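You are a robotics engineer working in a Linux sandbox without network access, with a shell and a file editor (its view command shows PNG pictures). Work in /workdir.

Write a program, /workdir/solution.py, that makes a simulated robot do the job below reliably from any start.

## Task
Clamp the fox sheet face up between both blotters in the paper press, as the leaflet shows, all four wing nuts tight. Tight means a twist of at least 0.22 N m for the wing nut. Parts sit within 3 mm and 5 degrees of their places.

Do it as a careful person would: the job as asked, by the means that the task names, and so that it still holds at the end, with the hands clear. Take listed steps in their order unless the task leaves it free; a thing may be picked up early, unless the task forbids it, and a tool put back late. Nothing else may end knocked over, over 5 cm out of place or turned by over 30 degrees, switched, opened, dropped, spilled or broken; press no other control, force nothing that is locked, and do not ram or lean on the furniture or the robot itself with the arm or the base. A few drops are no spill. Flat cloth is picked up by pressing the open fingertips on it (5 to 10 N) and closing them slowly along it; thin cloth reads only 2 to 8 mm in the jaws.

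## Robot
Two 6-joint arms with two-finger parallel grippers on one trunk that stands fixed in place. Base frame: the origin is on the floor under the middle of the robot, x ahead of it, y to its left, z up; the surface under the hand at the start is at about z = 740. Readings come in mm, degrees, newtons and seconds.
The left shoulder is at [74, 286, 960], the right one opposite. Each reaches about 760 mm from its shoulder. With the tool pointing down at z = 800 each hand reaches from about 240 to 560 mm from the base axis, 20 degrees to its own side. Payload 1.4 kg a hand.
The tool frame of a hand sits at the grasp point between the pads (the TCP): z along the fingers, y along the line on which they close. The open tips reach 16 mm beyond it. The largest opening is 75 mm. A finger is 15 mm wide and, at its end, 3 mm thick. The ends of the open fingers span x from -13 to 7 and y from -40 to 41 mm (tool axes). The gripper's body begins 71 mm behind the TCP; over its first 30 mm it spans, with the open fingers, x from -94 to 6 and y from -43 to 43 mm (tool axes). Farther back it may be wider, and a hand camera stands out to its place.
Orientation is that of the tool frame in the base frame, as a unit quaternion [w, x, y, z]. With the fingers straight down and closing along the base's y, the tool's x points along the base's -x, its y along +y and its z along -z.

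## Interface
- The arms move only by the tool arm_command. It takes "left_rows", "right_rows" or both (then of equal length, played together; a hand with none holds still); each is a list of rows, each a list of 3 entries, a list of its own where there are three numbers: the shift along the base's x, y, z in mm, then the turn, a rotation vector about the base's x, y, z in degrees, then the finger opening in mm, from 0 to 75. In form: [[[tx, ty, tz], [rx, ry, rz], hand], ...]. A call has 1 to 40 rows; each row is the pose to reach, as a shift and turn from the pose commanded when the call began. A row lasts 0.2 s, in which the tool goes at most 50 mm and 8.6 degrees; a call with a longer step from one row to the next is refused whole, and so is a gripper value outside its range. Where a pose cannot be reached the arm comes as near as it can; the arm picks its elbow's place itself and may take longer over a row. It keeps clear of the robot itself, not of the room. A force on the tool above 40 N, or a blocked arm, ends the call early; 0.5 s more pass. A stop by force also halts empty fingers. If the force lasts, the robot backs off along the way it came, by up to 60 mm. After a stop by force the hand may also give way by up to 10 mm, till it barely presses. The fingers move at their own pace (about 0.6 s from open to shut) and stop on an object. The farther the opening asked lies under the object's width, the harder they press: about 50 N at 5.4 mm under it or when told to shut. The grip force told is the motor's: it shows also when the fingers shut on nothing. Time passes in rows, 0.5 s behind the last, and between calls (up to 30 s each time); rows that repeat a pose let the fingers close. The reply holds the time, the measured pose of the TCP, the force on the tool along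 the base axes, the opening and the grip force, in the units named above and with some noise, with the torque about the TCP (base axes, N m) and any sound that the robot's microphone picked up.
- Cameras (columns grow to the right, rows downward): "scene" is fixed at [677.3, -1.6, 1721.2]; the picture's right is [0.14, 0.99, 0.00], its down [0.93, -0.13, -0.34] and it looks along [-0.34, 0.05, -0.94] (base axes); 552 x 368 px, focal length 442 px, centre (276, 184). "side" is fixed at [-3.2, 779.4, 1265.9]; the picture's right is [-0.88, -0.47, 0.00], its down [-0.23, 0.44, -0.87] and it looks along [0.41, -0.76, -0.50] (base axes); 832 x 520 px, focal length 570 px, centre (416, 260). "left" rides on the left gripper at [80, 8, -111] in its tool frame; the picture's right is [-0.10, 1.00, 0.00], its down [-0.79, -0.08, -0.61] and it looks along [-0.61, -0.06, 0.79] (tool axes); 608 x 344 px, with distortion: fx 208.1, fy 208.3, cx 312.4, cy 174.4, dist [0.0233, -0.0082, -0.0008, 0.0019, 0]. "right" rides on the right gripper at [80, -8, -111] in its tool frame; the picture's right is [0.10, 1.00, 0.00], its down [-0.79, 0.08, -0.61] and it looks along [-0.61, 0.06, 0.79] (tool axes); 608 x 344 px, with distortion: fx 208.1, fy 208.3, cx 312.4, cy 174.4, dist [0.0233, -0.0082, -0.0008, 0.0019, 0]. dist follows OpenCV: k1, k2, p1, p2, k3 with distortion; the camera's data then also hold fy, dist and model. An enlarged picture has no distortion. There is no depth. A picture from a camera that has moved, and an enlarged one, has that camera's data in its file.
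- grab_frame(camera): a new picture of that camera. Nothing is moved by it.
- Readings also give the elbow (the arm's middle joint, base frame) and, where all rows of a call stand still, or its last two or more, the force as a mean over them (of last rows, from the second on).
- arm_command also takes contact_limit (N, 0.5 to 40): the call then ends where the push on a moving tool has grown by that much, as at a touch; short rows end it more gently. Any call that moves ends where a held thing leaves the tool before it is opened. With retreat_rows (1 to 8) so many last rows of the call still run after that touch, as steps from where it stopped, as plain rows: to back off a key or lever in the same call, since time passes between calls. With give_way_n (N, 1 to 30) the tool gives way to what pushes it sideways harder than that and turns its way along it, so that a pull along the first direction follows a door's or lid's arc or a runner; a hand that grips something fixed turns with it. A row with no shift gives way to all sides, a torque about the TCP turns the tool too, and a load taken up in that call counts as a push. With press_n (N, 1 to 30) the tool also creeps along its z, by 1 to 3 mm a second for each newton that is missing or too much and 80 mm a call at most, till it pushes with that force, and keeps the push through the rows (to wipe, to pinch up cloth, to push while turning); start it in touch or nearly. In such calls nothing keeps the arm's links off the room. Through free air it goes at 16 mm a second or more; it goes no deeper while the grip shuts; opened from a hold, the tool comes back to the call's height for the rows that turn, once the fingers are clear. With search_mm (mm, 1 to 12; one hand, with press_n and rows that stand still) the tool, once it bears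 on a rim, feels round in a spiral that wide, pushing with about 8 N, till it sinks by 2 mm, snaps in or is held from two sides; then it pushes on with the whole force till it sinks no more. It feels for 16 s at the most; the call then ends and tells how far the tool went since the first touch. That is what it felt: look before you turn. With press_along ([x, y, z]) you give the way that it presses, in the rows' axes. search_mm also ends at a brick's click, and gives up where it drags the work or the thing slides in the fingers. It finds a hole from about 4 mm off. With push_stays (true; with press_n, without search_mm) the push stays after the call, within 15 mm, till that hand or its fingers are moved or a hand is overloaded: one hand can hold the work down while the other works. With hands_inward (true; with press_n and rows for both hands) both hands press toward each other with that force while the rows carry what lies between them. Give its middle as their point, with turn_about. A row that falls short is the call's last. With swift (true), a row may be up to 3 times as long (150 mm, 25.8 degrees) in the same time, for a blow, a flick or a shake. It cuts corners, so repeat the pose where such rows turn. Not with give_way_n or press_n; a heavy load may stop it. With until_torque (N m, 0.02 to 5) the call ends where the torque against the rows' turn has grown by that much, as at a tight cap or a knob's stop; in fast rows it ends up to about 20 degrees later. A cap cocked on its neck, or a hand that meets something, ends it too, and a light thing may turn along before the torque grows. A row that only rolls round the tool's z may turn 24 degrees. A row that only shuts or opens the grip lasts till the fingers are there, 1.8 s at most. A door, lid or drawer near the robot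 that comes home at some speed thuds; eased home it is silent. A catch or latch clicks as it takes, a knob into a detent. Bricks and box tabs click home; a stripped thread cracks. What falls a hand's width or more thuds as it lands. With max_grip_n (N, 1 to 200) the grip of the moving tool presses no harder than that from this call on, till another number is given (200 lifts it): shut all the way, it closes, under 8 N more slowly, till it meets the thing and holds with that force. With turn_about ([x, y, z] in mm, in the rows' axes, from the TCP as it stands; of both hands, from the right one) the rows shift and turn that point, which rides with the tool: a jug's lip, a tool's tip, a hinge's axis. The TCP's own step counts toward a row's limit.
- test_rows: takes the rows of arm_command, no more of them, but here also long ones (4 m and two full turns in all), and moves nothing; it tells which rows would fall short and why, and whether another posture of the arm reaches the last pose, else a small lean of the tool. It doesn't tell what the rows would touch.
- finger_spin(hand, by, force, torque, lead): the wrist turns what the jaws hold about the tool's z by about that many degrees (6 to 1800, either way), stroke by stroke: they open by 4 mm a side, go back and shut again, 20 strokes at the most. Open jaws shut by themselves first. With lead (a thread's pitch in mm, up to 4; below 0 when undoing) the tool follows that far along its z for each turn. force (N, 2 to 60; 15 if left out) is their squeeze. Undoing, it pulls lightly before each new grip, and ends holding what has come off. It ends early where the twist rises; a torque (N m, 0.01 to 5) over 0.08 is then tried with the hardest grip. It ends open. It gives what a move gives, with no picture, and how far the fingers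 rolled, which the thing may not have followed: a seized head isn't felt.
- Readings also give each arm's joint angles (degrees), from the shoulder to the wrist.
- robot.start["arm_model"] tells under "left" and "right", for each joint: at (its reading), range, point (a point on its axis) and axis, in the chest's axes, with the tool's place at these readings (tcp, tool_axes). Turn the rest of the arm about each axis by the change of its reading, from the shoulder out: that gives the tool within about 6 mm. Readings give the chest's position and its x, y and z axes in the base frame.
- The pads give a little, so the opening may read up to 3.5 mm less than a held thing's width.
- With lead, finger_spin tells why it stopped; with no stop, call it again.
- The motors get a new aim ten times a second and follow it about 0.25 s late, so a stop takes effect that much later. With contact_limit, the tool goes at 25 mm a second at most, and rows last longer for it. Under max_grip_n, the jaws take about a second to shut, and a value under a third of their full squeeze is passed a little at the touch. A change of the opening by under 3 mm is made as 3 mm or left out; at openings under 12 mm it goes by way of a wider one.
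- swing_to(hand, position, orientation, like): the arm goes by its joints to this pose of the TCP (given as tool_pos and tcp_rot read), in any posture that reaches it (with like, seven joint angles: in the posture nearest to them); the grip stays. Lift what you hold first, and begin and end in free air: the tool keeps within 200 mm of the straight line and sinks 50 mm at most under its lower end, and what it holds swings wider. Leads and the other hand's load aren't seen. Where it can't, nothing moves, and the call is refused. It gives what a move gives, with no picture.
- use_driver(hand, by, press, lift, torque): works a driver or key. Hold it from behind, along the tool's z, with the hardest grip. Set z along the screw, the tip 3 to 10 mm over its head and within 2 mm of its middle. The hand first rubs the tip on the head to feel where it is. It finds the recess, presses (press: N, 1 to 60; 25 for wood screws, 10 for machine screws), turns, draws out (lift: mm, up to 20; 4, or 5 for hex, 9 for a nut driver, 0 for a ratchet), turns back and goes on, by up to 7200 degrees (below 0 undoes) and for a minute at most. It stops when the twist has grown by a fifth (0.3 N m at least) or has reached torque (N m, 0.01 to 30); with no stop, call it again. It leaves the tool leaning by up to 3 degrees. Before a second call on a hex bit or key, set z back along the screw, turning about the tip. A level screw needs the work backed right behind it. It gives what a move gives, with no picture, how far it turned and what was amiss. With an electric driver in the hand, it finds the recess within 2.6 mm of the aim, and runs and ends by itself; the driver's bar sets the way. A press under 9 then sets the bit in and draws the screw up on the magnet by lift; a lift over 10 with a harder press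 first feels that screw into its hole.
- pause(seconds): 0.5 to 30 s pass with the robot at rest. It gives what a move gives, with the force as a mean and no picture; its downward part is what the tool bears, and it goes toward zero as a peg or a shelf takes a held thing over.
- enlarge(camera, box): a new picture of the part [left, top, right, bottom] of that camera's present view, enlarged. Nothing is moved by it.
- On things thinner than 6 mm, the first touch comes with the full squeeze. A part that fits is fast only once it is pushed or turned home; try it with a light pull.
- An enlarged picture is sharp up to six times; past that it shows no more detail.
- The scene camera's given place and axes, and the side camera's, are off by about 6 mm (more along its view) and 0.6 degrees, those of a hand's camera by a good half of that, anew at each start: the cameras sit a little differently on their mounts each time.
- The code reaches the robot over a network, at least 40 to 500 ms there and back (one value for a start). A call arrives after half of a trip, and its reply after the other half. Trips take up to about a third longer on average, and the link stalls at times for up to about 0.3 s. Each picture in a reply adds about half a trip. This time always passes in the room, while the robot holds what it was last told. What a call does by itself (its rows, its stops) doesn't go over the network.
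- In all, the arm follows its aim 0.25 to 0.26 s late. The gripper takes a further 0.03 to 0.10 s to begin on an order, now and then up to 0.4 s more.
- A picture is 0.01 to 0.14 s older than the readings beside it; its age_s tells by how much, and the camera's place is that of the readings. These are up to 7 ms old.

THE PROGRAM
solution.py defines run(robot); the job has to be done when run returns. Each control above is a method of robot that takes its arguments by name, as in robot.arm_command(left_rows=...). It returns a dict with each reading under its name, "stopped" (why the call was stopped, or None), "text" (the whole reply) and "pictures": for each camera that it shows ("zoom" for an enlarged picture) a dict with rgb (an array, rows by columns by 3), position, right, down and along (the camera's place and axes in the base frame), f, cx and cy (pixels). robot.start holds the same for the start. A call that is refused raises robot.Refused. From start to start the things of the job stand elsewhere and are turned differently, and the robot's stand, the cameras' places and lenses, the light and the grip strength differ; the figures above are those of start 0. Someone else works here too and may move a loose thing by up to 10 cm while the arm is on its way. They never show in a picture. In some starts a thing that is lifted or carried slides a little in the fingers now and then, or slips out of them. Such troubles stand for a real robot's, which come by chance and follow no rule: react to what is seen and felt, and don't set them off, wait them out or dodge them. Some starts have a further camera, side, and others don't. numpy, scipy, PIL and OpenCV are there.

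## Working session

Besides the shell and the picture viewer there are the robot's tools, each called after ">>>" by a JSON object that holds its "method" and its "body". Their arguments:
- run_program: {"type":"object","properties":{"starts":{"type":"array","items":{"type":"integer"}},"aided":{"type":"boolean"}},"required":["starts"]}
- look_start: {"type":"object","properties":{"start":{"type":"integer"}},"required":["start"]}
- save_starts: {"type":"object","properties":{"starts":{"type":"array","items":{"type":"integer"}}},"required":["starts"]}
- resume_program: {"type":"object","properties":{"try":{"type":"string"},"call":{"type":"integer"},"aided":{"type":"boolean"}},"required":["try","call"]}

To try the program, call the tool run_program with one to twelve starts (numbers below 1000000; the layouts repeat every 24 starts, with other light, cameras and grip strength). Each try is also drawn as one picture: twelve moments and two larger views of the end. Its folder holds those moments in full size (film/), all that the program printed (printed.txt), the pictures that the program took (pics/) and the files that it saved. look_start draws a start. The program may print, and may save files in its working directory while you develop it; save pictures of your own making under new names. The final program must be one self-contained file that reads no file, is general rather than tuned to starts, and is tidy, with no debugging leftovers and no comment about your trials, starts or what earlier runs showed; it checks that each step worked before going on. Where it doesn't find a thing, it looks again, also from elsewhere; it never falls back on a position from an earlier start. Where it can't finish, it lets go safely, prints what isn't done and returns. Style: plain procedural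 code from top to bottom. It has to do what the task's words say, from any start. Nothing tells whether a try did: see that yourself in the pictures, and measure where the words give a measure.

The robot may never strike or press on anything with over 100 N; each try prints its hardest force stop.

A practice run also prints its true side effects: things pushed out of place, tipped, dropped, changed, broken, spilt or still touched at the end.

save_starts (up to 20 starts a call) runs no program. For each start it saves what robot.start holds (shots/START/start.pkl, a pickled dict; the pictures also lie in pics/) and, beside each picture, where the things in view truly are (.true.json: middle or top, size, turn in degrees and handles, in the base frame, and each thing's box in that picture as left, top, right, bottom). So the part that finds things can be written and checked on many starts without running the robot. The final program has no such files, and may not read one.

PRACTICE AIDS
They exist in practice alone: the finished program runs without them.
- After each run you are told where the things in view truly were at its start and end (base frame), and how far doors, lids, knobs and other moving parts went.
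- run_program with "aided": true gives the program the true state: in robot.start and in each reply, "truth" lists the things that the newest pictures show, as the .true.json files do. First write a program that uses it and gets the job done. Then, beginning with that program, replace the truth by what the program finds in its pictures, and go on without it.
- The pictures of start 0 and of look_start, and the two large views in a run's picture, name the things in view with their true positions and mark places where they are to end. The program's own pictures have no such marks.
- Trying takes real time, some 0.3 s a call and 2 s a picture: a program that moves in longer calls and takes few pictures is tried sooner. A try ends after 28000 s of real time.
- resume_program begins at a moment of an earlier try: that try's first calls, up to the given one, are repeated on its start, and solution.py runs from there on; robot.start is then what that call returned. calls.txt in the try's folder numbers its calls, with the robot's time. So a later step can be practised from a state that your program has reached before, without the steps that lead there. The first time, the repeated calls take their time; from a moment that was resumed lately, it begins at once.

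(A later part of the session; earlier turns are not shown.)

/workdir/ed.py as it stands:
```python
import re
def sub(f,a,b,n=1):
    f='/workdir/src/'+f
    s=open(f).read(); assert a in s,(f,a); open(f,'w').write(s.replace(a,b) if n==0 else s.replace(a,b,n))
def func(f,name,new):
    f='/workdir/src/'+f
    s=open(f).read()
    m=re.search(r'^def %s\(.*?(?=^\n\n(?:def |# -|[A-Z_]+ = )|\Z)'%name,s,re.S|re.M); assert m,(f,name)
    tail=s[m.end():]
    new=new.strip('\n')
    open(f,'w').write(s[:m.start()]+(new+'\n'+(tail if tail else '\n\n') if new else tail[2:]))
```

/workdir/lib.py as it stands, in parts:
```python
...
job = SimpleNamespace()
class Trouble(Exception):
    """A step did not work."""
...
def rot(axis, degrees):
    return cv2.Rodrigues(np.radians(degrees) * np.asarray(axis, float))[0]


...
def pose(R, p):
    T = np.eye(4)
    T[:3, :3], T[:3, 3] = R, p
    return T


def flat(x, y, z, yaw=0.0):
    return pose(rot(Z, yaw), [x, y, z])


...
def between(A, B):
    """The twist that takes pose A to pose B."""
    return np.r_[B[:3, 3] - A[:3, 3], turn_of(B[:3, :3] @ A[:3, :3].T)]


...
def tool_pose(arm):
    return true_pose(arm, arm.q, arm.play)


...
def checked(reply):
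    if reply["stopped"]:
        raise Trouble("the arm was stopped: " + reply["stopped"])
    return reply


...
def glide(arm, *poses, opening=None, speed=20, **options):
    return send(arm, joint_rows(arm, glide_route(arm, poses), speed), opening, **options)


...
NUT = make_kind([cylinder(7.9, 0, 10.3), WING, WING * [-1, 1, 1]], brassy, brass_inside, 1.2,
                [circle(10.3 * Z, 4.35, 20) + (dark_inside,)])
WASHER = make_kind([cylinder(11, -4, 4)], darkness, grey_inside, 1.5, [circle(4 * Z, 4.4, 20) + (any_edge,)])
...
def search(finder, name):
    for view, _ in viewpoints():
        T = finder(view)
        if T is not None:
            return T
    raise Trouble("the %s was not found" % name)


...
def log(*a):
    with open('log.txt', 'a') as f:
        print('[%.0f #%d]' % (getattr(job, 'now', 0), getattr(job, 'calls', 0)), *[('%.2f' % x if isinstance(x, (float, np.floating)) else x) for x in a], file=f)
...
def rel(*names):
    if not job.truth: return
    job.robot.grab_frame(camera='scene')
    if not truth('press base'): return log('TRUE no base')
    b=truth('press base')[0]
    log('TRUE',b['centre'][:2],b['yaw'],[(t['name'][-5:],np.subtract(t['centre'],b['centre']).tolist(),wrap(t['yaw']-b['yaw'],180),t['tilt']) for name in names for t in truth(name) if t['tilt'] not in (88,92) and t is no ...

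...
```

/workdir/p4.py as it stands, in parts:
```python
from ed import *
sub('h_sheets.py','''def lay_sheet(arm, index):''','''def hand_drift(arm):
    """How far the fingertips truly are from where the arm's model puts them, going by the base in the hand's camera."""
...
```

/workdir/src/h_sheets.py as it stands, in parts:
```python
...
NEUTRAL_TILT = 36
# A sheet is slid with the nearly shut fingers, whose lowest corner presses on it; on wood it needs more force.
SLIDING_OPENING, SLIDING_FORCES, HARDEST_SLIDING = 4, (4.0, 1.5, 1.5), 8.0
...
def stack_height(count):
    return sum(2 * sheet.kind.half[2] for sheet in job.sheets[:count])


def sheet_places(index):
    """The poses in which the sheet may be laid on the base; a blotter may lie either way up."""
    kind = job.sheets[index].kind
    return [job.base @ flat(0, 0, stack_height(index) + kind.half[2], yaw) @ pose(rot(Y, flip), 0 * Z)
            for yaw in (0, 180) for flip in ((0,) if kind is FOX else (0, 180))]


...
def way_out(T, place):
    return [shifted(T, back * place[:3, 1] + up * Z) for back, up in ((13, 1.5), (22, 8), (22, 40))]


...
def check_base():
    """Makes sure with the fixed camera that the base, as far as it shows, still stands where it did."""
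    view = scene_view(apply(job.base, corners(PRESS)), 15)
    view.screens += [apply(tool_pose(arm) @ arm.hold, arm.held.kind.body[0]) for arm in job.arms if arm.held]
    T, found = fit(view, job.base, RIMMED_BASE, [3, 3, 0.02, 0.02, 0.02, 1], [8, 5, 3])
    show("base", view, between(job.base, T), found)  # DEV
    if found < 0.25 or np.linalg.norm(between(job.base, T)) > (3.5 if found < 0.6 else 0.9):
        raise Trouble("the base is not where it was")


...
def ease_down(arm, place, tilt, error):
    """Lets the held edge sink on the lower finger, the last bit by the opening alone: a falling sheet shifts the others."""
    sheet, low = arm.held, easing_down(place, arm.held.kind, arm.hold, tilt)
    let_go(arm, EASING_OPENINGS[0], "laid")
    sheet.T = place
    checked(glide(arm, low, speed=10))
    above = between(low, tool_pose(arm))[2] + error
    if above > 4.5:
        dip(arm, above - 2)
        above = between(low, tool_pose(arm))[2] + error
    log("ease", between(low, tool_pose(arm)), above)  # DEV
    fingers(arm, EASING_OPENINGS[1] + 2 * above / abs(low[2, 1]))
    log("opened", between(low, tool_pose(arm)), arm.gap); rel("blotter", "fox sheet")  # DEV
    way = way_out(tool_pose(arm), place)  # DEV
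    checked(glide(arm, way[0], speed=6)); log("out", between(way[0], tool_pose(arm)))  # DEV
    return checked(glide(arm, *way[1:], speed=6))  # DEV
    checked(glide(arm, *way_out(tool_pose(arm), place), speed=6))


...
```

```bash
cd /workdir && for s in 84 85 88 93 94 95; do echo == $s; grep -E "PLAN|drift|touch|ease|opened| out |TRUE|RESULT" runs/057_start$s/log.txt | cut -c1-190; done | sed 's/\[[0-9]* #[0-9]*\] //; s/, /,/g; s/  */ /g' | head -150
```

```text
== 84
PLAN right 36 [-0.41 -0.91 0. ]
028_drift [ 0.56 -0.76 -1.37] [-0.45 0.14 0.4 ] 0.88
touch [-0.51 -2.19 1.83 -0.64 0.48 -0.16] [ 0.6 -0.9 0.2]
ease [ 0.28 -0.07 1.03 -0.14 0.25 -0.11] -0.34
opened [-0.47 -0.6 0.72 0.04 0.14 -0.03] 65.40
TRUE [458.0,200.0] -90.00 [('otter',[-1.0,-3.0,2.0],0.0,6)]
out [ 0.19 -0.25 -2.85 -0.28 0.48 0.07]
RESULT 0 [-1.37 -2.8 -0.09]
TRUE [458.0,200.0] -90.00 [('otter',[-1.0,-3.0,-5.0],0.0,0)]
PLAN right 36 [-0.41 -0.91 0.01]
035_drift [-0.43 0.08 0.03] [-0.6 0.2 0.51] 0.92
touch [-0.42 0.08 3.99 0.13 -0.02 0.08] [-0.7 -0.4 0.5]
ease [ 0.9 0.8 2.6 0.27 -0.37 -0.16] 2.63
opened [-0.38 0.72 1.91 0.37 -0.24 0.09] 72.50
TRUE [458.0,200.0] -90.00 [('otter',[-1.0,-3.0,-5.0],0.0,0),('sheet',[-1.0,0.0,1.0],-1.0,5)]
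out [-0.38 -0.58 -1.59 0. 0.14 -0.15]
RESULT 1 [-0.85 2.45 -0.18]
TRUE [458.0,200.0] -90.00 [('otter',[-1.0,-3.0,-5.0],0.0,0),('sheet',[-1.0,3.0,-4.0],0.0,0)]
PLAN right 36 [-0.21 -0.98 0. ]
042_drift [-1.21 -0.39 -0.43] [-0.64 -0.24 0.23] 0.86
touch [ 1.12 0.1 3.72 -0.06 -0.34 -0.14] [-0.6 -0.5 0.3]
ease [ 2.51 0.91 2.96 0.07 -0.6 -0.16] 2.53
opened [ 2.4 0.82 2.96 0.11 -0.55 -0.11] 72.30
TRUE [458.0,200.0] -90.00 [('otter',[-1.0,-3.0,-5.0],0.0,0),('otter',[1.0,9.0,-2.0],1.0,0),('sheet',[-1.0,3.0,-4.0],0.0,0)]
out [ 1.73 0.89 0.65 0.12 -0.26 0.06]
RESULT 2 [1.63 8.5 0.93]
TRUE [458.0,200.0] -90.00 [('otter',[-1.0,-3.0,-5.0],0.0,0),('otter',[1.0,9.0,-2.0],1.0,0),('sheet',[-1.0,3.0,-4.0],0.0,0)]
== 85
PLAN right 36 [ 0. -1. -0.]
030_drift [-1.34 -0.48 1.55] [-0.26 -0.11 -0. ] 0.95
touch [-0.1 -0.61 0.67 -0.26 0.23 -0.06] [1. 0.1 0.4]
ease [ 0.44 -0.72 0.4 -0.31 -0.07 0.09] 1.95
opened [ 0.13 -0.88 -0.2 -0.1 -0.02 0.25] 71.00
TRUE [458.0,100.0] -90.00 [('otter',[0.0,1.0,0.0],0.0,5)]
out [-0.96 -0.59 -3.92 -0.14 0.71 0.15]
RESULT 0 [0.07 1.56 0.42]
TRUE [458.0,100.0] -90.00 [('otter',[0.0,2.0,-5.0],0.0,0)]
PLAN right 36 [ 0.01 -1. 0. ]
037_drift [-3.03 -0.97 3.3 ] [ 0.1 -0.22 -0.12] 0.76
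touch [-0.31 -0.6 -1.76 0.04 0.47 -0.21] [0.5 0.9 0.3]
ease [-0.92 -0.77 -5.6 -0.41 0.9 -0.15] -2.29
opened [-0.81 -1.24 -4.81 -0.39 0.5 0.13] 60.00
TRUE [458.0,100.0] -90.00 [('otter',[0.0,2.0,-5.0],0.0,0),('otter',[26.0,-311.0,39.0],14.0,90),('sheet',[-1.0,1.0,1.0],0.0,5)]
out [-0.45 -0.64 -4.02 -0.21 0.49 0.03]
RESULT 1 [-1. 1.15 0.09]
TRUE [458.0,100.0] -90.00 [('otter',[0.0,2.0,-5.0],0.0,0),('otter',[26.0,-311.0,39.0],14.0,90),('sheet',[-1.0,1.0,-4.0],0.0,0)]
PLAN right 36 [ 0. -1. -0.01]
044_drift [-2.48 -0.56 0.5 ] [-0.04 -0.26 -0.1 ] 0.85
touch [ 0.58 0.66 3.13 0.23 -0.53 0.19] [-1.1 -1.1 0.1]
ease [ 0.39 1.61 1.6 -0.06 -0.39 -0.05] 2.10
opened [ 0.42 1.05 -0.01 0. -0.55 -0.11] 71.50
TRUE [458.0,100.0] -90.00 [('otter',[0.0,2.0,-5.0],0.0,0),('otter',[-2.0,0.0,3.0],-1.0,6),('sheet',[-1.0,1.0,-4.0],0.0,0)]
out [ 0.99 0.76 -1.82 0.08 0.15 0.12]
RESULT 2 [-1.63 0.81 -0.33]
TRUE [458.0,100.0] -90.00 [('otter',[0.0,2.0,-5.0],0.0,0),('otter',[-1.0,1.0,-2.0],0.0,0),('sheet',[-1.0,1.0,-4.0],0.0,0)]
== 88
PLAN right 36 [-0.21 -0.98 -0. ]
027_drift [-1.24 -0.33 2.33] [-0.15 0.05 0.41] 0.94
touch [ 1.26 -0.62 1.14 0.06 0.02 -0.23] [-0.2 -0.6 0.5]
ease [-0.86 -0.44 1.02 0.14 -0.34 0.13] 3.35
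opened [-0.67 -0.87 0.65 0.14 -0.21 0. ] 74.20
TRUE [458.0,50.0] -90.00 [('otter',[0.0,-1.0,0.0],0.0,5)]
out [ 0.48 0. 0.51 -0.18 -0.08 0. ]
RESULT 0 [ 0.4 -0.6 -0.51]
TRUE [458.0,50.0] -90.00 [('otter',[0.0,-1.0,-5.0],0.0,0)]
PLAN right 36 [ 0. -1. 0.]
PLAN right 36 [-0.01 -1. -0.01]
036_drift [-1.88 -0.31 1.74] [-0.24 -0.26 0.09] 0.98
touch [-0.45 -0.02 1.38 -0.01 -0.01 0.06] [-0.1 -0.7 0.5]
ease [-0.37 0.65 -0.81 -0.14 0.1 -0.17] 0.93
opened [-0.69 0.23 -0.5 0.06 0.04 0.07] 67.90
TRUE [458.0,50.0] -90.00 [('otter',[0.0,-1.0,-5.0],0.0,0),('otter',[26.0,-312.0,39.0],19.0,90),('sheet',[-8.0,0.0,2.0],-5.0,6)]
out [ 0.24 0.83 -1.21 0.1 -0.02 -0.18]
RESULT 1 [-7. 0.3 -4.02]
TRUE [458.0,50.0] -90.00 [('otter',[0.0,-1.0,-5.0],0.0,0),('otter',[26.0,-312.0,39.0],19.0,90),('sheet',[-7.0,1.0,-4.0],-4.0,0)]
PLAN right 36 [-0.2 -0.98 0. ]
043_drift [-0.61 -0.69 2.17] [-0.04 -0.01 0.48] 0.81
touch [-0.19 -0.48 1.22 0.34 0.36 -0.09] [-0.2 -1. 0.2]
ease [-0.54 -0.12 1.24 0.13 -0.02 0.08] 3.41
opened [-0.54 -0.21 1.23 0.13 -0.02 0.07] 74.10
TRUE [458.0,50.0] -90.00 [('otter',[1.0,0.0,-5.0],0.0,0),('otter',[0.0,-1.0,3.0],-1.0,5),('sheet',[-7.0,1.0,-4.0],-4.0,0)]
out [-1.66 0.15 -1.47 -0.08 0.52 0.01]
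RESULT 2 [-0.18 0.25 -0.51]
TRUE [458.0,50.0] -90.00 [('otter',[1.0,0.0,-5.0],0.0,0),('otter',[0.0,0.0,-2.0],-1.0,0),('sheet',[-7.0,1.0,-4.0],-4.0,0)]
== 93
PLAN right 36 [-0.41 -0.91 0. ]
036_drift [-1.33 0.09 1.08] [-0.21 -0.05 -0.07] 0.88
touch [-1.28 -1.21 0.69 -0.25 -0.11 0.16] [1. 0.6 0.7]
ease [-0.45 1.04 0.7 -0.11 -0.3 0.25] 1.78
opened [-0.64 0.61 0.2 -0.09 -0.33 0.21] 70.50
TRUE [558.0,50.0] -90.00 [('otter',[-3.0,-2.0,2.0],-1.0,6)]
out [-2.72 -0.42 -2.61 0.03 0.44 0.35]
RESULT 0 [-1.84 2.03 0.42]
TRUE [558.0,50.0] -90.00 [('otter',[-2.0,2.0,-5.0],0.0,0)]
PLAN right 36 [-0.41 -0.91 0.01]
043_drift [-4.14 -0.2 3.22] [ 0.07 -0.67 -0.12] 0.70
touch [ 0.79 0.33 1.68 0.1 -0.19 0.04] [-0.1 0.2 0.5]
ease [ 0.39 -1.13 1.19 0.11 0.12 -0.09] 4.41
opened [ 0.56 -1.2 1.16 0.07 0.12 -0.14] 75.00
TRUE [558.0,50.0] -90.00 [('otter',[-2.0,2.0,-5.0],0.0,0),('sheet',[-3.0,0.0,1.0],-1.0,5)]
out [-0.74 -1.06 -2.7 -0.19 0.3 -0.16]
RESULT 1 [-3.7 -0.55 -1.62]
TRUE [558.0,50.0] -90.00 [('otter',[-2.0,1.0,-5.0],0.0,0),('sheet',[-4.0,-1.0,-4.0],-2.0,0)]
PLAN right 36 [-0.41 -0.91 0. ]
050_drift [-3.66 -0.09 1.63] [ 0.28 -0.39 -0.06] 0.68
touch [-0.65 -0.67 -1.42 -0.3 0.39 0.02] [-0.3 0.3 -0.1]
ease [ 2.38 -0.93 1.92 -0.07 0.05 0.04] 3.55
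opened [ 2.76 -0.94 1.82 -0.12 -0.25 0.13] 74.60
TRUE [558.0,50.0] -90.00 [('otter',[-2.0,1.0,-5.0],0.0,0),('otter',[-1.0,-2.0,3.0],0.0,6),('sheet',[-4.0,-1.0,-4.0],-2.0,0)]
out [ 0.78 -0.15 -1.71 -0.22 -0.13 0.22]
RESULT 2 [0.17 5.72 1.38]
TRUE [558.0,50.0] -90.00 [('otter',[-2.0,1.0,-5.0],0.0,0),('otter',[0.0,6.0,-2.0],1.0,0),('sheet',[-4.0,-1.0,-4.0],-2.0,0)]
== 94
PLAN right 36 [-0.21 -0.98 -0. ]
027_drift [ 0.03 0.5 -0.15] [-0.15 -0.49 0.42] 0.98
touch [-0.72 1.16 2.96 0.03 0.38 0.19] [0.1 0.4 0. ]
ease [0.14 0.31 0.98 0.09 0.12 0.2 ] 0.82
opened [-0.49 0.1 -0.44 0.01 0.04 0.1 ] 67.80
TRUE [433.0,144.0] 179.00 [('otter',[0.0,0.0,0.0],1.0,175)]
out [-0.71 1.11 -2.13 0.19 0.18 -0.03]
RESULT 0 [ 0.23 -0.51 0.69]
TRUE [433.0,144.0] 179.00 [('otter',[1.0,0.0,-5.0],1.0,180)]
PLAN left 36 [-0.59 -0.81 0. ]
034_drift [0.09 3.11 1.15] [ 0.27 0.32 -0.01] 0.80
touch [-0.91 1.03 -0.62 0.13 0.04 0.1 ] [-0.7 0. 0.2]
ease [-1.07 1.07 -2.8 0.26 0.53 0.05] -1.66
opened [-1.49 0.69 -2.29 0.32 0.35 0.39] 61.40
TRUE [433.0,144.0] 179.00 [('otter',[1.0,0.0,-5.0],1.0,180),('otter',[50.0,-302.0,39.0],-80.0,90),('sheet',[0.0,1.0,3.0],0.0,7)]
out [-0.48 0.78 -1.28 0.13 0.14 0.26]
RESULT 1 [ 1. -0.15 -0.42]
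TRUE [433.0,144.0] 179.00 [('otter',[1.0,0.0,-5.0],1.0,180),('otter',[50.0,-302.0,39.0],-80.0,90),('sheet',[0.0,1.0,-4.0],0.0,0)]
PLAN right 36 [-0.21 -0.98 0.01]
041_drift [-0.02 0.69 -0.4 ] [-0.17 -0.58 0.5 ] 0.80
touch [-0.34 0.62 3.23 0.03 0.13 0.1 ] [-0.1 0.2 0.4]
ease [-0.87 -1.72 -0.21 0.25 0.16 -0.06] -0.62
opened [-0.91 -1.81 -0.02 0.31 0.09 -0.17] 65.00
TRUE [433.0,144.0] 179.00 [('otter',[1.0,0.0,-5.0],1.0,180),('otter',[11.0,1.0,-2.0],1.0,180),('sheet',[0.0,1.0,-4.0],0.0,0)]
out [ 0.4 0.96 -0.71 0.09 0.34 -0.09]
RESULT 2 [ 1.23 -10.66 0.42]
TRUE [433.0,144.0] 179.00 [('otter',[1.0,0.0,-5.0],1.0,180),('otter',[11.0,1.0,-2.0],1.0,180),('sheet',[0.0,1.0,-4.0],0.0,0)]
== 95
PLAN right 36 [-0.59 -0.81 -0.01]
029_drift [ 0.87 4.36 -0.13] [-0.68 0.12 0.64] 0.86
touch [ 0.13 -0.27 3.35 -0.18 0.01 -0.02] [-0.2 -1.1 -0.4]
ease [ 0.74 -0.79 1.19 0.04 0.05 -0.12] 1.05
opened [ 0.82 -1.1 0.76 -0.09 0. -0.15] 68.50
TRUE [532.0,166.0] 75.00 [('otter',[-3.0,-1.0,2.0],-2.0,6),('otter',[51.0,-327.0,39.0],21.0,90)]
out [ 0.63 0.43 -1.09 -0.05 0.1 -0.18]
RESULT 0 [ 0.29 -3.54 0.18]
```

```bash
cd /workdir && for s in 86 87 95; do echo == $s; grep -E "_base " runs/057_start$s/log.txt | cut -c1-190;  done; tail -8 runs/057_start86/log.txt | cut -c1-250; grep -h "_base " runs/057_*/log.txt | awk '{print $NF}' | sort -n | tr '\n' ' '
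```

```text
== 86
[10 #7] 001_base [546.  346.  770.5] 0.00
[10 #8] 002_base [502.   12.  770.5] 1.00
[117 #79] 027_base [-0.2   0.2  -0.    0.    0.   -0.03] 0.95
== 87
[8 #7] 001_base [520.  296.  770.5] 0.01
[8 #8] 002_base [508.   44.  770.5] 1.00
[89 #81] 028_base [-0.06 -0.02 -0.   -0.    0.   -0.01] 0.88
[107 #95] 031_base [-1.05  0.03 -0.    0.   -0.   -0.09] 0.94
== 95
[8 #7] 001_base [562.  400.  770.5] 0.00
[8 #8] 002_base [524.  164.  770.5] 1.00
[94 #81] 028_base [-0.22 -0.73 -0.    0.    0.    0.08] 0.84
[116 #97] 031_base [-0.02 -0.   -0.    0.    0.   -0.01] 0.81
[135 #113] 035_base [-0.32 -0.7  -0.    0.    0.    0.07] 0.85
[156 #127] 038_base [ 0.05  0.26 -0.    0.    0.    0.03] 0.86
[176 #145] 042_base [-0.23 -0.71 -0.   -0.    0.    0.07] 0.87
[195 #158] 045_base [-1.07  0.29 -0.   -0.   -0.   -0.03] 0.79
[98 #68] regain right False [ 0.38 -0.72 -0.9   0.04 -0.06 -0.09]
[103 #70] 025_sheet [-0.7  -1.33 -0.15  0.16 -0.02  0.11] 0.99
[110 #74] gap 1.20 2.00
[112 #75] PLAN right 36 [-0.21 -0.98 -0.01]
[113 #76] regain right False [ 0.33  0.48 -0.09  0.07 -0.06 -0.06]
[117 #78] 026_held [-0.82 -0.56 -0.   -1.33  0.38 -0.12] 1.00
[117 #79] 027_base [-0.2   0.2  -0.    0.    0.   -0.03] 0.95
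[120 #80]    >> arm_command stopped in row 5 (right hand): the held thing left the tool; the commanded pose is now the measured one
0.00 0.00 0.00 0.00 0.00 0.00 0.01 0.01 0.02 0.60 0.64 0.64 0.69 0.75 0.75 0.75 0.76 0.76 0.79 0.80 0.81 0.84 0.84 0.84 0.84 0.85 0.85 0.85 0.86 0.86 0.86 0.86 0.86 0.87 0.87 0.87 0.87 0.88 0.88 0.88 0.89 0.90 0.90 0.90 0.90 0.90 0.90 0.90 0.91 0.91 0.91 0.91 0.92 0.93 0.94 0.94 0.94 0.94 0.95 0.96 0.97 0.97 0.97 0.97 0.97 0.98 0.98 0.99 0.99 0.99 0.99 1.00 1.00 1.00 1.00 1.00 1.00 1.00 1.00 1.00 1.00 1.00 1.00 1.00 
```

```bash
cd /workdir && cat t24.py; python3 t24.py 051 | cut -c1-200 | head -40; python3 t42.py 057 | cut -c1-200
```

```text
import glob,re,sys
for d in sorted(glob.glob('runs/%s*'%sys.argv[1])):
    L=open(d+'/log.txt').read().split('\n');out=[]
    for i,l in enumerate(L):
        m=re.search(r'PLAN (\w)\w+ (\d+) \[(.*)\]',l)
        if m:
            v=[float(x) for x in m.group(3).split()]
            t=next((x for x in L[i:i+14] if ' touch ' in x),None)
            k=next((x for x in L[i:i+20] if '_laid' in x),None)
            if t and k:
                tv=[float(x) for x in re.search(r'\[(.*?)\] \[',t[t.index('touch'):]).group(1).split()]
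                o=[float(x) for x in re.search(r'_laid \d \[(.*?)\]',k).group(1).split()]
                out.append('%s%s l%3.0f z%4.1f (%4.1f %5.1f %4.1f)'%(m.group(1),m.group(2),v[0]*57,tv[2],*o))
    if out: print(d[5:].replace('_start','/').ljust(7),' | '.join(out))
051/72  r60 l-12 z 3.2 ( 0.6  15.5  0.3) | r36 l-12 z 6.1 (-4.3   2.3 -2.9) | r36 l-12 z 4.3 (-1.7   2.1 -2.4)
051/73  r36 l-23 z 2.6 (-1.6   1.0 -0.7) | r36 l-23 z 4.3 (-0.7   1.6 -0.5) | r36 l-23 z 2.8 (-0.8  -1.6 -0.8)
051/74  r36 l-23 z 2.7 (-4.5   4.7 -1.5) | r36 l-23 z 5.0 (-2.7   1.9 -0.9) | r36 l-23 z 3.1 (-3.7   5.3 -1.5)
051/75  r36 l-34 z 2.6 (-1.1  -0.5 -0.3) | r36 l-34 z 4.5 (-0.6   0.7 -0.6) | r36 l-23 z 4.7 (-1.2   4.1 -0.3)
051/76  r36 l-23 z 0.6 ( 0.6  -6.1  0.0) | r36 l-23 z 5.9 (-3.0  -1.7 -1.9) | r36 l-23 z-0.6 (-2.1   1.9 -0.5)
051/77  r48 l-34 z 5.4 (-0.8   4.2  0.0) | r36 l-34 z 3.4 (-0.1   1.4 -0.4) | r36 l-34 z 0.9 (-2.6  -0.1 -0.1)
051/78  r36 l-11 z 2.2 ( 0.9  -0.7  0.7) | r36 l-12 z 1.9 (-0.7   1.3 -0.7) | r36 l-12 z 2.7 ( 0.5  -4.1  0.8)
051/79  r36 l-12 z 5.0 (-3.5  -2.0 -1.4) | r36 l-12 z 6.5 (-3.7  -1.1 -2.5) | r36 l-12 z 4.2 (-3.6   0.3 -2.0)
051/80  r36 l-33 z 1.8 (-1.7  -1.1 -0.8) | r36 l-34 z 2.3 (-1.3   2.1 -1.0) | r36 l-34 z 1.1 (-2.7   7.0 -4.2)
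051/81  r36 l-23 z 2.8 ( 1.0   1.9  0.8) | r36 l-23 z 3.2 ( 0.8   0.8  0.1) | r36 l-23 z 0.6 ( 1.7  -1.4  1.1)
051/82  r36 l-34 z 2.6 ( 0.4   0.2 -1.2) | r36 l-34 z 3.3 (-0.8   1.6 -1.5) | r36 l-34 z 5.1 ( 2.0   2.3 -0.5)
051/83  r36 l-12 z 0.2 (-0.4  -2.4  1.1) | r36 l-11 z 1.7 (-0.5  -0.1  0.7) | r36 l-11 z 1.2 (-0.2  11.6  1.7)
057/84 layr36 z4#1 | layr36 z4#2
057/85 layr36 z-2#1 | layr36 z3#2
057/86 
057/87 
057/88 layr36 z1#1 | layr36 z1#2
057/89 layr36 z5#1 | layr36 z-1#2
057/90 layr36 z2#1 | layr36 z2#2
057/91 layr36 z3#1 | layr36 z3#2
057/92 layr36 z3#1 | layr36 z3#2
057/93 layr36 z2#1 | layr36 z-1#2
057/94 layl36 z-1#1 | layr36 z3#2
057/95 layr36 z3#1 | layr36 z-3#2
```

```bash
cd /workdir && python3 - <<'E'
from ed import *
sub('h_sheets.py','((13, 1.5), (22, 8), (22, 40))','((13, 3), (22, 9), (22, 40))')
sub('h_sheets.py','(3.5 if found < 0.6 else 0.9)','(3.5 if found < 0.6 else 1.5)')
sub('h_sheets.py','''    log("opened", between(low, tool_pose(arm)), arm.gap); rel("blotter", "fox sheet")  # DEV
    way = way_out(tool_pose(arm), place)  # DEV
    checked(glide(arm, way[0], speed=6)); log("out", between(way[0], tool_pose(arm)))  # DEV
    return checked(glide(arm, *way[1:], speed=6))  # DEV
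''','')
sub('h_sheets.py','''    """The poses in which the sheet may be laid on the base; a blotter may lie either way up."""
    kind = job.sheets[index].kind
    return [job.base @ flat(0, 0, stack_height(index) + kind.half[2], yaw) @ pose(rot(Y, flip), 0 * Z)
''','''    """The poses in which the sheet may be laid on the base; a blotter may lie either way up."""
    kind = job.sheets[index].kind
    return [job.base @ flat(0, 0, stack_height(index) + kind.half[2], yaw) @ pose(rot(Y, flip), LAID_SHORT[index] * Y)
''')
sub('h_sheets.py','''# A sheet is slid with''','''# The sheets are laid this much short, as they move on a little when they leave the finger.
LAID_SHORT = (1.0, 1.2, 2.3)
# A sheet is slid with''')
E
grep -n "left the tool" runs/051_*/log.txt | cut -c1-60; cat src/e_survey.py | sed -n 80,360p
```

```text
runs/051_start72/log.txt:583:[1067 #746]    >> arm_command s
runs/051_start72/log.txt:584:[1067 #746] TROUBLE put_nuts Tr
runs/051_start72/log.txt:666:[1304 #882]    >> arm_command s
runs/051_start72/log.txt:667:[1304 #882] TROUBLE put_nuts Tr
runs/051_start73/log.txt:491:[969 #644]    >> arm_command st
runs/051_start73/log.txt:492:[969 #644] TROUBLE put_nuts Tro
runs/051_start73/log.txt:573:[1254 #786]    >> arm_command s
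runs/051_start73/log.txt:574:[1254 #786] TROUBLE put_nuts Tr
runs/051_start75/log.txt:480:[799 #601]    >> arm_command st
runs/051_start75/log.txt:481:[799 #601] TROUBLE put_nuts Tro
runs/051_start75/log.txt:620:[1255 #827]    >> swing_to stop
runs/051_start77/log.txt:565:[1210 #796]    >> arm_command s
runs/051_start77/log.txt:566:[1210 #796] TROUBLE put_nuts Tr
runs/051_start77/log.txt:585:[1248 #830]    >> arm_command s
runs/051_start77/log.txt:586:[1248 #830] TROUBLE put_nuts Tr
runs/051_start78/log.txt:476:[757 #596]    >> arm_command st
runs/051_start78/log.txt:477:[757 #596] TROUBLE put_nuts Tro
runs/051_start80/log.txt:499:[1177 #650]    >> arm_command s
runs/051_start80/log.txt:500:[1177 #650] TROUBLE put_nuts Tr
runs/051_start80/log.txt:641:[1735 #891]    >> arm_command s
runs/051_start80/log.txt:642:[1735 #891] TROUBLE put_nuts Tr
runs/051_start82/log.txt:364:[653 #447]    >> arm_command st
runs/051_start82/log.txt:365:[653 #447] TROUBLE lay_plate Tr
runs/051_start83/log.txt:703:[1496 #944]    >> arm_command s
runs/051_start83/log.txt:704:[1496 #944] TROUBLE put_nuts Tr
        scores.append(cv2.filter2D(evidence.astype("f4"), -1, kernel, borderType=cv2.BORDER_CONSTANT))
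    scores = np.array(scores)
    return [flat(*MAP[cell], z, yaws[scores[:, cell[0], cell[1]].argmax()])
            for cell in peaks(scores.max(0) * allowed, 150, count)]


def over_board(points, margin):
    return (np.abs(apply(inv(job.board), points)[..., :2]) < np.add(BOARD, margin)).all(-1)


def find_board(view):
    image, shown = top_down(view, BOARD_Z)
    bare = shown & (woody(image) < 0.2) & (bluish(image) < 0.2) & (image[..., 1] > 30)
    near = (np.abs(MAP - [490, 100]) < [200, 350]).all(-1)
    table, board = np.percentile(greenness(image)[bare & near], [15, 85])
    evidence = (2 * ramp(greenness(image), table, board) - 1) * bare
    boards = rectangles(evidence, BOARD, BOARD_Z, np.arange(-8, 8.1, 1), near, 1)
    if not boards:
        raise Trouble("the drawing board was not found")
    rim = [along_sides(corners(BOARD), 40) + (green_inside,)]
    job.board = fit(view, boards[0], rim, [10, 10, 0.01, 0.01, 0.01, 2], [6, 4, 2])[0]


def wooden_rectangles(view):
    image, shown = top_down(view, 762)
    wood = np.maximum(woody(image), bluish(image) * (job.sheets[0].state == "laid"))
    evidence = (2 * wood - 1) * shown * (apply(inv(job.board), map_points(762))[..., 0] > -BOARD[0] - 25)
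    return rectangles(evidence, PRESS, 762, np.arange(0, 180, 5), over_board(map_points(762), 60), 3)


def whole_board(margin):
    return apply(job.board, corners(np.add(BOARD, margin)))


def locate_base(view, guess, reach):
    return locate(view, BASE, swivelled(guess, (0, -4, 4)), reach, [30, 30, 30, 5, 5, 5])


def locate_plate(view, guess, reach):
    """The plate as it lies like the guess, or tilted from that where this fits clearly better."""
    guesses = nudged(best_overlaps(view, PLATE, swivelled(guess, (0, -4, 4)), reach)[0])
    level, level_fit = best_fit(view, PLATE, guesses, 5, [30, 30, 3, 0.3, 0.3, 5], 0.94)
    tilted, tilted_fit = best_fit(view, PLATE, [level] + guesses, 5, [30, 30, 4, 3, 3, 5], max(0.85, level_fit - 0.02))
    return (tilted, tilted_fit) if tilted_fit > level_fit + 0.03 else (level, level_fit)


def find_base(view):
    """The base by the outline on its top; once its height is known, also by its rim, as sheets may hide that outline."""
    for T in wooden_rectangles(view):
        close, T = scene_view(apply(T, corners(PRESS)), 35), levelled(T, BASE_Z)
        if job.base is None:
            base, found = locate_base(close, T, 30)
        else:
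            base, found = locate(close, RIMMED_BASE, swivelled(T, (0, -4, 4)), 30, [30, 30, 0.02, 0.02, 0.02, 5])
        show("base", close, T[:3, 3], found)  # DEV
        if found > 0.6:
            return base
    return None


def find_plate(view):
    """The plate on the board or, once it is laid, on the press."""
    laid = job.plate.state == "laid"
    for T in wooden_rectangles(view):
        if laid or np.linalg.norm((T - job.base)[:2, 3]) > 120:
            close = scene_view(apply(T, corners(PRESS)), 35)
            plate, found = locate_plate(close, levelled(T, job.plate.T[2, 3] if laid else BOARD_Z), 30)
            show("plate", close, T[:3, 3], found)  # DEV
            if found > 0.55:
                return plate
    return None


def slot_pose(rack, index):
    kind, y, z = SLOTS[index]
    return rack @ pose(rot(X, 2 if kind is FOX else -2) @ np.c_[-X, Z, Y], [0, y, z])


def find_rack(view):
    """Finds the rack by the blotters that stand in it; returns its pose or None."""
    standing = [i for i in (0, 2) if job.sheets[i].state == "racked"]
    blotters = make_kind([apply(slot_pose(np.eye(4), i), BLOTTER.body[0]) for i in standing], bluish, blue_inside, 5)
    image, shown = top_down(view, 830)
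    allowed = shown & over_board(map_points(830), 30) & (box_distance(job.base, (*PRESS, 99), map_points(830)) > 30)
    for cell in peaks(cv2.GaussianBlur((bluish(image) * allowed).astype("f4"), (0, 0), 20), 100, 2):
        guesses = [flat(*MAP[cell], BOARD_Z, yaw) @ flat(*-blotters.middle * [1, 1, 0]) for yaw in range(-24, 25, 4)]
        close = scene_view(apply(guesses[6], np.vstack(blotters.body)), 45)
        rack, found = locate(close, blotters, guesses, 45, [30, 30, 2, 1, 1, 5])
        show("rack", close, rack[:3, 3], heading(rack[:3, 0]), found)  # DEV
        if found > 0.35:
            return levelled(rack, BOARD_Z)
    return None


def hidden_by_things(view, z, on_plate):
    """Which cells of the map of the level z are covered by the large things or hidden behind them."""
    bodies = [apply(job.plate.T, PLATE.body[1]), apply(job.rack, block((70, 70), 0, 28))]
    bodies += [apply(sheet.T, sheet.kind.body[0]) for sheet in job.sheets if sheet.state == "racked"]
    bodies += [apply(job.base, cylinder(20, 0, 45) + stud) for stud in STUDS]
    bodies += [] if on_plate else [apply(job.base, BASE.body[0]), apply(job.plate.T, PLATE.body[0])]
    mask = np.zeros(view.image.shape[:2], "u1")
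    for body in bodies + view.screens:
        if apply(inv(view.T), body)[:, 2].min() > 20:
            cv2.fillConvexPoly(mask, cv2.convexHull(project(view, body).astype("i4")), 1)
    return sample(mask.astype("f4"), project(view, map_points(z))) > 0.1


def over_plate(points):
    return (np.abs(apply(inv(job.plate.T), points)[..., :2]) < PRESS).all(-1)


def floor_at(points, margin=0):
    """The height of what bears things at these points, with the board grown by the margin."""
    level = np.where(over_board(points, margin), BOARD_Z, TABLE_Z)
    return np.where(over_plate(points), job.plate.T[2, 3] + PLATE_THICK, level)


def resting(kind, R, point, level):
    """The pose of a part that is turned as R and rests on the level with its middle over the point."""
    T = pose(R, point - R @ kind.middle)
    return shifted(T, (level - apply(T, np.vstack(kind.body))[:, 2].min()) * Z)


def resting_poses(kind, point):
    """Groups of the ways in which a nut or a washer can lie at this place, the likeliest first."""
    levels = sorted({float(floor_at(point, margin)) for margin in (-14, 14)}, reverse=True)
    if kind is NUT:
        return [[resting(kind, rot(Z, yaw) @ rot(X, -tilt), point, level)
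                 for tilt in tilts for yaw in range(0, 360 if tilt % 180 else 180, 15)]
                for level in levels for tilts in ((0, 90), (121, 180))]
    poses = [resting(kind, np.eye(3), point, level) for level in levels]
    local = apply(inv(job.board), point)
    for axis in np.flatnonzero(np.abs(np.abs(local[:2]) - BOARD) < 14):
        across = np.cross(Z, job.board[:3, axis] * np.sign(local[axis]))
        poses += [pose(rot(across, tilt), [*point[:2], BOARD_Z + 1.5]) for tilt in (22, 40)]
    return [poses]


def press_in_front(view, point):
    """The body of the press, if that can hide a part which stands beside it at this point."""
    eye, spot = apply(inv(job.base), [view.T[:3, 3], point])[:, :2]
    beside = np.abs(spot) > PRESS
    if not beside.any() or (beside & (eye * np.sign(spot) > PRESS)).any():
        return []
    return [apply(job.base, block(PRESS, -17, (stack_height(3) + PLATE_THICK) * job.closed))]


def locate_small(view, kind, point, reach, likely=()):
    """The pose of a nut or a washer near the point, and how well it fits both the view and what it rests on.

    A hand's camera knows its own height less well than the fixed one.
    """
    def rated(guess, spread):
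        T, found = best_fit(view, kind, [guess], 1 + reach / 6, spread)
        body = apply(T, np.vstack(kind.body))
        sunk, floating = (floor_at(body, -3) - body[:, 2]).max(), (body[:, 2] - floor_at(body, 3)).min()
        return T, found - 0.3 * ramp(max(sunk, floating) - doubt, 0, 4)

    view.screens = view.screens + press_in_front(view, point)
    give = 4 if kind is NUT else 2 if floor_at(point, -14) == floor_at(point, 14) else 10
    best, doubt = (None, -1.0), 3 if view.T[2, 3] > 1400 else 12
    for guesses in [likely] * bool(likely) + resting_poses(kind, point):
        for guess in best_overlaps(view, kind, guesses, reach)[:4] + guesses[:1]:
            T, found = rated(guess, [20, 20, 1.5, give, give, 15])
            best = (T, found) if found > best[1] + 0.03 else best
            if best[1] > 0.85:
                break
        if best[1] > 0.85:
            break
    else:
        leaning, found = rated(best[0], [20, 20, 3, 20, 20, 15])
        best = (leaning, found) if found > best[1] + 0.12 else best
    fit(view, best[0], kind, [0.01] * 6, [2])  # DEV
    return best


def find_small(view, look, kind, parts, on_plate=False):
    """Adds to the parts the loose nuts or washers that the view shows, each confirmed by a closer look."""
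    z = job.plate.T[2, 3] + PLATE_THICK + 6 if on_plate else BOARD_Z + 6
    image, shown = top_down(view, z)
    shown &= ~hidden_by_things(view, z, on_plate) & (over_plate(map_points(z)) == on_plate)
    radius = np.hypot(*np.mgrid[-30:31:2, -30:31:2])
    inner = 10 if kind is WASHER else 14
    values = kind.likeness(image)
    score = (masked_mean(values, shown, radius < inner)
             - masked_mean(values, shown, (radius > inner + 4) & (radius < inner + 12)))
    if kind is WASHER and not on_plate:
        score *= 1 - ramp(cv2.blur(brassy(image).astype("f4"), (9, 9)), 0.05, 0.2)
    local = apply(inv(job.board), map_points(z))
    allowed = shown & over_board(map_points(z), 130) & (local[..., 0] > -BOARD[0] - 45) & (local[..., 0] < BOARD[0] + 22)
    for cell in peaks((score - 0.08) * allowed, 20, 14):
        if len(parts) == 4:
            break
        if any(np.linalg.norm(MAP[cell] - box_of(part)[0][:2, 3]) < 14 for part in parts):
            continue
        point = np.r_[MAP[cell], z]
        close = look(point, 35)
        T, found = locate_small(close, kind, point, 14)
        show("small", close, MAP[cell], score[cell], T[:3, 3], tilt_of(T), found)  # DEV
        if found > 0.55 and all(np.linalg.norm(T[:3, 3] - part.T[:3, 3]) > 12 for part in parts):
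            parts.append(new_part(kind, T))


def viewpoints():
    """Wide views of the board, each with a way to look closer: from the fixed camera, then from the hands."""
    for _ in range(2):
        yield scene_view(whole_board(100), 0), scene_view
    for arm, y in ((job.arms[0], 430), (job.arms[0], 130), (job.arms[1], -130), (job.arms[1], -330)):
        if not arm.held:
            travel(arm, pose(pointing_down(0, -20), [370, y, 960]), 75)
            yield hand_view(arm, whole_board(100), 0), lambda points, pad: hand_view(arm, points, pad)
            park(arm)


def search(finder, name):
    for view, _ in viewpoints():
        T = finder(view)
        if T is not None:
            return T
    raise Trouble("the %s was not found" % name)


def search_small(kind, parts, everywhere):
    """Finds the loose washers or nuts anew."""
    parts[:] = [part for part in parts if part.state != "loose"]
    for view, look in viewpoints():
        for on_plate in (False, True):
            if len(parts) < 4:
                find_small(view, look, kind, parts, on_plate)
        if len(parts) == 4 or not everywhere:
            return


def press_parts():
    return [part for part in job.sheets + [job.plate] + job.washers + job.nuts if part.state in ("laid", "on")]


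def press_is_at(base):
    """Notes a new place of the base and of all that is on it; the base looks the same from both ends."""
    base = base @ flat(0, 0, 0, 180 * (base[:3, 0] @ job.base[:3, 0] < 0))
    for part in press_parts():
        part.T = base @ inv(job.base) @ part.T
    job.base = base


def level_camera():
    """Finds the board and the base, and corrects the fixed camera so that the base is level and at its height."""
    find_board(scene_view(map_points(BOARD_Z)[::30, ::30], 0))
    base = search(find_base, "press base")
    job.base = levelled(base, BASE_Z)
    job.scene_pose = job.base @ inv(base) @ job.scene_pose
    find_board(scene_view(whole_board(100), 0))


def survey():
    """Finds all the things where they are now."""
    for arm in job.arms:
        park(arm)
    if job.base is None:
        level_camera()
    elif job.plate.state == "laid":
        plate = levelled(search(find_plate, "press"), BASE_Z)
        press_is_at(plate)
    else:
        press_is_at(levelled(search(find_base, "press base"), BASE_Z))
    if job.plate.state == "loose":
        job.plate.T = search(find_plate, "plate")
    if job.sheets[2].state == "racked":
        job.rack = search(find_rack, "rack of sheets")
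    for i, sheet in enumerate(job.sheets):
        sheet.T = slot_pose(job.rack, i) if sheet.state == "racked" else sheet.T
    if job.closed:
        check_studs()
    search_small(WASHER, job.washers, job.plate.state == "laid")
    search_small(NUT, job.nuts, job.plate.state == "laid")
    job.surveyed = True
```

```bash
cd /workdir && for f in runs/04[4-9]_*/log.txt runs/05[0-1]_*/log.txt; do python3 - $f <<'E'
import sys,re
L=open(sys.argv[1]).read().split('\n')
for i,l in enumerate(L):
    if ' MOVE ' in l:
        seg=[]
        for x in L[i+1:i+30]:
            if re.search(' (MOVE|NUT|WASHER|TOW) ',x): break
            seg.append(x)
        gap=next((re.search(r'gap (\S+) (\S+)',x).groups() for x in seg if ' gap ' in x),None)
        if not gap or float(gap[1])<30: continue
        down=next((x[x.index('down'):] for x in seg if ' down ' in x),'')
        dz=re.findall(r'-?\d+\.\d*',down)[2]
        tr=next((x for x in seg if 'TROUBLE' in x),'')
        tr=re.search(r'(row \d+)',tr).group(1) if 'left the' in tr else tr[tr.find('Trouble(')+9:][:22]
        last=[x for x in seg if '_look' in x or 'regain' in x]
        m=re.search(r'\] (\d+\.\d+) \((.*?)\) (\S+)',l)
        n=sum('regain' in x for x in seg[[k for k,x in enumerate(seg) if ' gap ' in x][0]:next((k for k,x in enumerate(seg) if 'TROUBLE' in x),len(seg))])
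        print(sys.argv[1][5:-8].replace('_start','/'),l.split()[3][0],'tilt',m.group(1)[:3],'grip',re.sub('np.int64|np.float64|[() ]','',m.group(2)),m.group(3),'dz',dz,'gap',gap[0],n,tr)
E
done | column -t | cut -c1-110
```

```text
bash: column: command not found
Traceback (most recent call last):
  File "<stdin>", line 18, in <module>
AttributeError: 'NoneType' object has no attribute 'group'
Traceback (most recent call last):
  File "<stdin>", line 18, in <module>
AttributeError: 'NoneType' object has no attribute 'group'
Traceback (most recent call last):
  File "<stdin>", line 18, in <module>
AttributeError: 'NoneType' object has no attribute 'group'
Traceback (most recent call last):
  File "<stdin>", line 18, in <module>
AttributeError: 'NoneType' object has no attribute 'group'
Traceback (most recent call last):
  File "<stdin>", line 18, in <module>
AttributeError: 'NoneType' object has no attribute 'group'
Traceback (most recent call last):
  File "<stdin>", line 18, in <module>
AttributeError: 'NoneType' object has no attribute 'group'
Traceback (most recent call last):
  File "<stdin>", line 18, in <module>
AttributeError: 'NoneType' object has no attribute 'group'
Traceback (most recent call last):
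  File "<stdin>", line 18, in <module>
AttributeError: 'NoneType' object has no attribute 'group'
Traceback (most recent call last):
  File "<stdin>", line 18, in <module>
AttributeError: 'NoneType' object has no attribute 'group'
Traceback (most recent call last):
  File "<stdin>", line 18, in <module>
AttributeError: 'NoneType' object has no attribute 'group'
Traceback (most recent call last):
  File "<stdin>", line 18, in <module>
AttributeError: 'NoneType' object has no attribute 'group'
Exception ignored on flushing sys.stdout:
BrokenPipeError: [Errno 32] Broken pipe
Exception ignored on flushing sys.stdout:
BrokenPipeError: [Errno 32] Broken pipe
Exception ignored on flushing sys.stdout:
BrokenPipeError: [Errno 32] Broken pipe
Exception ignored on flushing sys.stdout:
BrokenPipeError: [Errno 32] Broken pipe
Exception ignored on flushing sys.stdout:
BrokenPipeError: [Errno 32] Broken pipe
Exception ignored on flushing sys.stdout:
BrokenPipeError: [Errno 32] Broken pipe
Exception ignored on flushing sys.stdout:
BrokenPipeError: [Errno 32] Broken pipe
Exception ignored on flushing sys.stdout:
BrokenPipeError: [Errno 32] Broken pipe
Exception ignored on flushing sys.stdout:
BrokenPipeError: [Errno 32] Broken pipe
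```

```bash
cd /workdir && cat > t43.py <<'E'
import sys,re,glob
for f in sorted(sum([glob.glob('runs/%s*/log.txt'%p) for p in sys.argv[1:]],[])):
  L=open(f).read().split('\n')
  for i,l in enumerate(L):
    if ' MOVE ' in l:
        seg=[]
        for x in L[i+1:i+30]:
            if re.search(' (MOVE|NUT|WASHER|TOW) ',x): break
            seg.append(x)
        gap=next((re.search(r'gap (\S+) (\S+)',x).groups() for x in seg if ' gap ' in x),None)
        if not gap or float(gap[1])<30: continue
        down=next((x[x.index('down'):] for x in seg if ' down ' in x),'')
        dz=re.findall(r'-?\d+\.\d*',down)[2]
        tr=next((x for x in seg if 'TROUBLE' in x),'')
        tr='LEFT '+(re.search(r'(row \d+)',tr) or re.search('()',tr)).group(1) if 'left the' in tr else tr[tr.find('Trouble(')+9:][:22]
        m=re.search(r'\] (\d+\.\d+) (.*) \[',l[l.index('MOVE'):])
        n=sum('regain' in x for x in seg[[k for k,x in enumerate(seg) if ' gap ' in x][0]:next((k for k,x in enumerate(seg) if 'TROUBLE' in x),len(seg))])
        print(f[5:-8].replace('_start','/'),l.split()[3][0],'tilt',m.group(1)[:3],'grip',re.sub('np.int64|np.float64|[()]','',m.group(2)),'dz',dz,'gap',gap[0],n,tr)
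E
python3 t43.py 04[4-9] 05[01] | cut -c1-100
```

```text
046/49 r tilt 87. grip 180 41 -28 dz -0.75 gap 37.50 0 LEFT row 4
046/49 l tilt 89. grip 0 -25 44 dz 0.27 gap 37.50 0 
046/49 r tilt 89. grip 0 -13 44 dz -0.48 gap 37.50 0 
046/50 l tilt 89. grip 180 41 -28 dz -0.31 gap 37.40 0 
046/50 r tilt 88. grip 180 29 -28 dz -0.74 gap 37.40 0 
046/55 r tilt 92. grip 180 41 -28 dz -0.42 gap 37.40 0 
046/55 r tilt 89. grip 0 -13 44 dz -1. gap 37.80 0 
046/59 r tilt 89. grip 180 41 -28 dz 0.97 gap 37.30 0 
046/65 r tilt 87. grip 0 -25 44 dz 1.81 gap 37.40 0 LEFT row 16
046/65 l tilt 86. grip 180 29 -28 dz -0.22 gap 37.40 0 LEFT row 8
046/65 r tilt 88. grip 0 -25 44 dz -2.6 gap 38.20 0 
047/51 r tilt 86. grip 0 -13 44 dz -1.66 gap 37.40 1 LEFT row 7
047/51 r tilt 118 grip 0 -1 32 dz -0.17 gap 38.20 1 
047/51 l tilt 124 grip 0 -1 38 dz -1.01 gap 38.20 1 
047/51 l tilt 119 grip 0 -1 35 dz -1.03 gap 38.20 1 
047/51 l tilt 90. grip 0 -19 44 dz 1.38 gap 37.40 1 LEFT row 1
047/51 r tilt 84. grip 180 35 -28 dz 0.45 gap 37.40 1 
047/56 l tilt 87. grip 0 -25 44 dz -0.38 gap 37.50 1 LEFT row 17
047/56 l tilt 88. grip 0 5 5 dz -1.44 gap 37.50 1 
047/56 l tilt 88. grip 0 -19 44 dz -0.43 gap 37.50 1 
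047/58 l tilt 87. grip 180 41 -28 dz 1.27 gap 9.30 0 the fingers did not cl
047/58 l tilt 118 grip 0 -7 26 dz -0.17 gap 38.20 1 
047/63 r tilt 88. grip 180 35 -28 dz -4.52 gap 37.70 1 
047/68 r tilt 88. grip 180 5 5 dz -0.31 gap 37.50 1 
047/68 r tilt 91. grip 180 41 -28 dz -0.3 gap 37.20 1 
047/68 r tilt 90. grip 180 5 5 dz -0.65 gap 37.80 1 
047/68 r tilt 91. grip 180 41 -28 dz -0.04 gap 3.60 0 the fingers did not cl
047/69 r tilt 90. grip 0 -13 44 dz -0.91 gap 37.40 1 
051/72 r tilt 88. grip 0, -13 44 dz -0.93 gap 37.40 1 LEFT row 7
051/72 l tilt 92. grip 180, 5 5 dz -0.78 gap 37.70 1 
051/72 l tilt 91. grip 180, 41 -28 dz 0.06 gap 37.80 1 LEFT row 3
051/72 l tilt 88. grip 180, 41 -28 dz -0.88 gap 37.60 1 
051/73 r tilt 88. grip 180, 41 -28 dz -0.47 gap 36.90 1 LEFT row 7
051/73 r tilt 88. grip 0, -13 44 dz -0.09 gap 37.20 1 LEFT row 7
051/74 l tilt 91. grip 0, -25 44 dz 2.18 gap 37.60 1 
051/74 r tilt 87. grip 180, 29 -28 dz -0.89 gap 37.60 1 
051/75 r tilt 88. grip 0, -13 44 dz -1.24 gap 37.10 1 LEFT row 8
051/75 r tilt 89. grip 180, 29 -28 dz 0.29 gap 37.40 1 
051/77 r tilt 86. grip 0, -13 44 dz -1.05 gap 37.70 1 LEFT row 1
051/78 l tilt 90. grip 180, 41 -28 dz 0.27 gap 37.10 1 LEFT row 1
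051/79 r tilt 93. grip 180, 41 -28 dz -1.19 gap 37.60 1 
051/79 r tilt 89. grip 0, -13 44 dz -1.31 gap 37.30 1 
051/80 l tilt 91. grip 0, -25 44 dz -1.07 gap 37.20 1 LEFT row 8
051/80 l tilt 88. grip 0, 5 5 dz -1.4 gap 37.30 1 
051/80 l tilt 88. grip 0, -19 44 dz -0.17 gap 37.30 1 LEFT row 14
051/83 r tilt 89. grip 180, 41 -28 dz 0.9 gap 9.40 0 the fingers did not cl
051/83 r tilt 88. grip 0, -13 44 dz 0.18 gap 37.40 1 LEFT row 7
```

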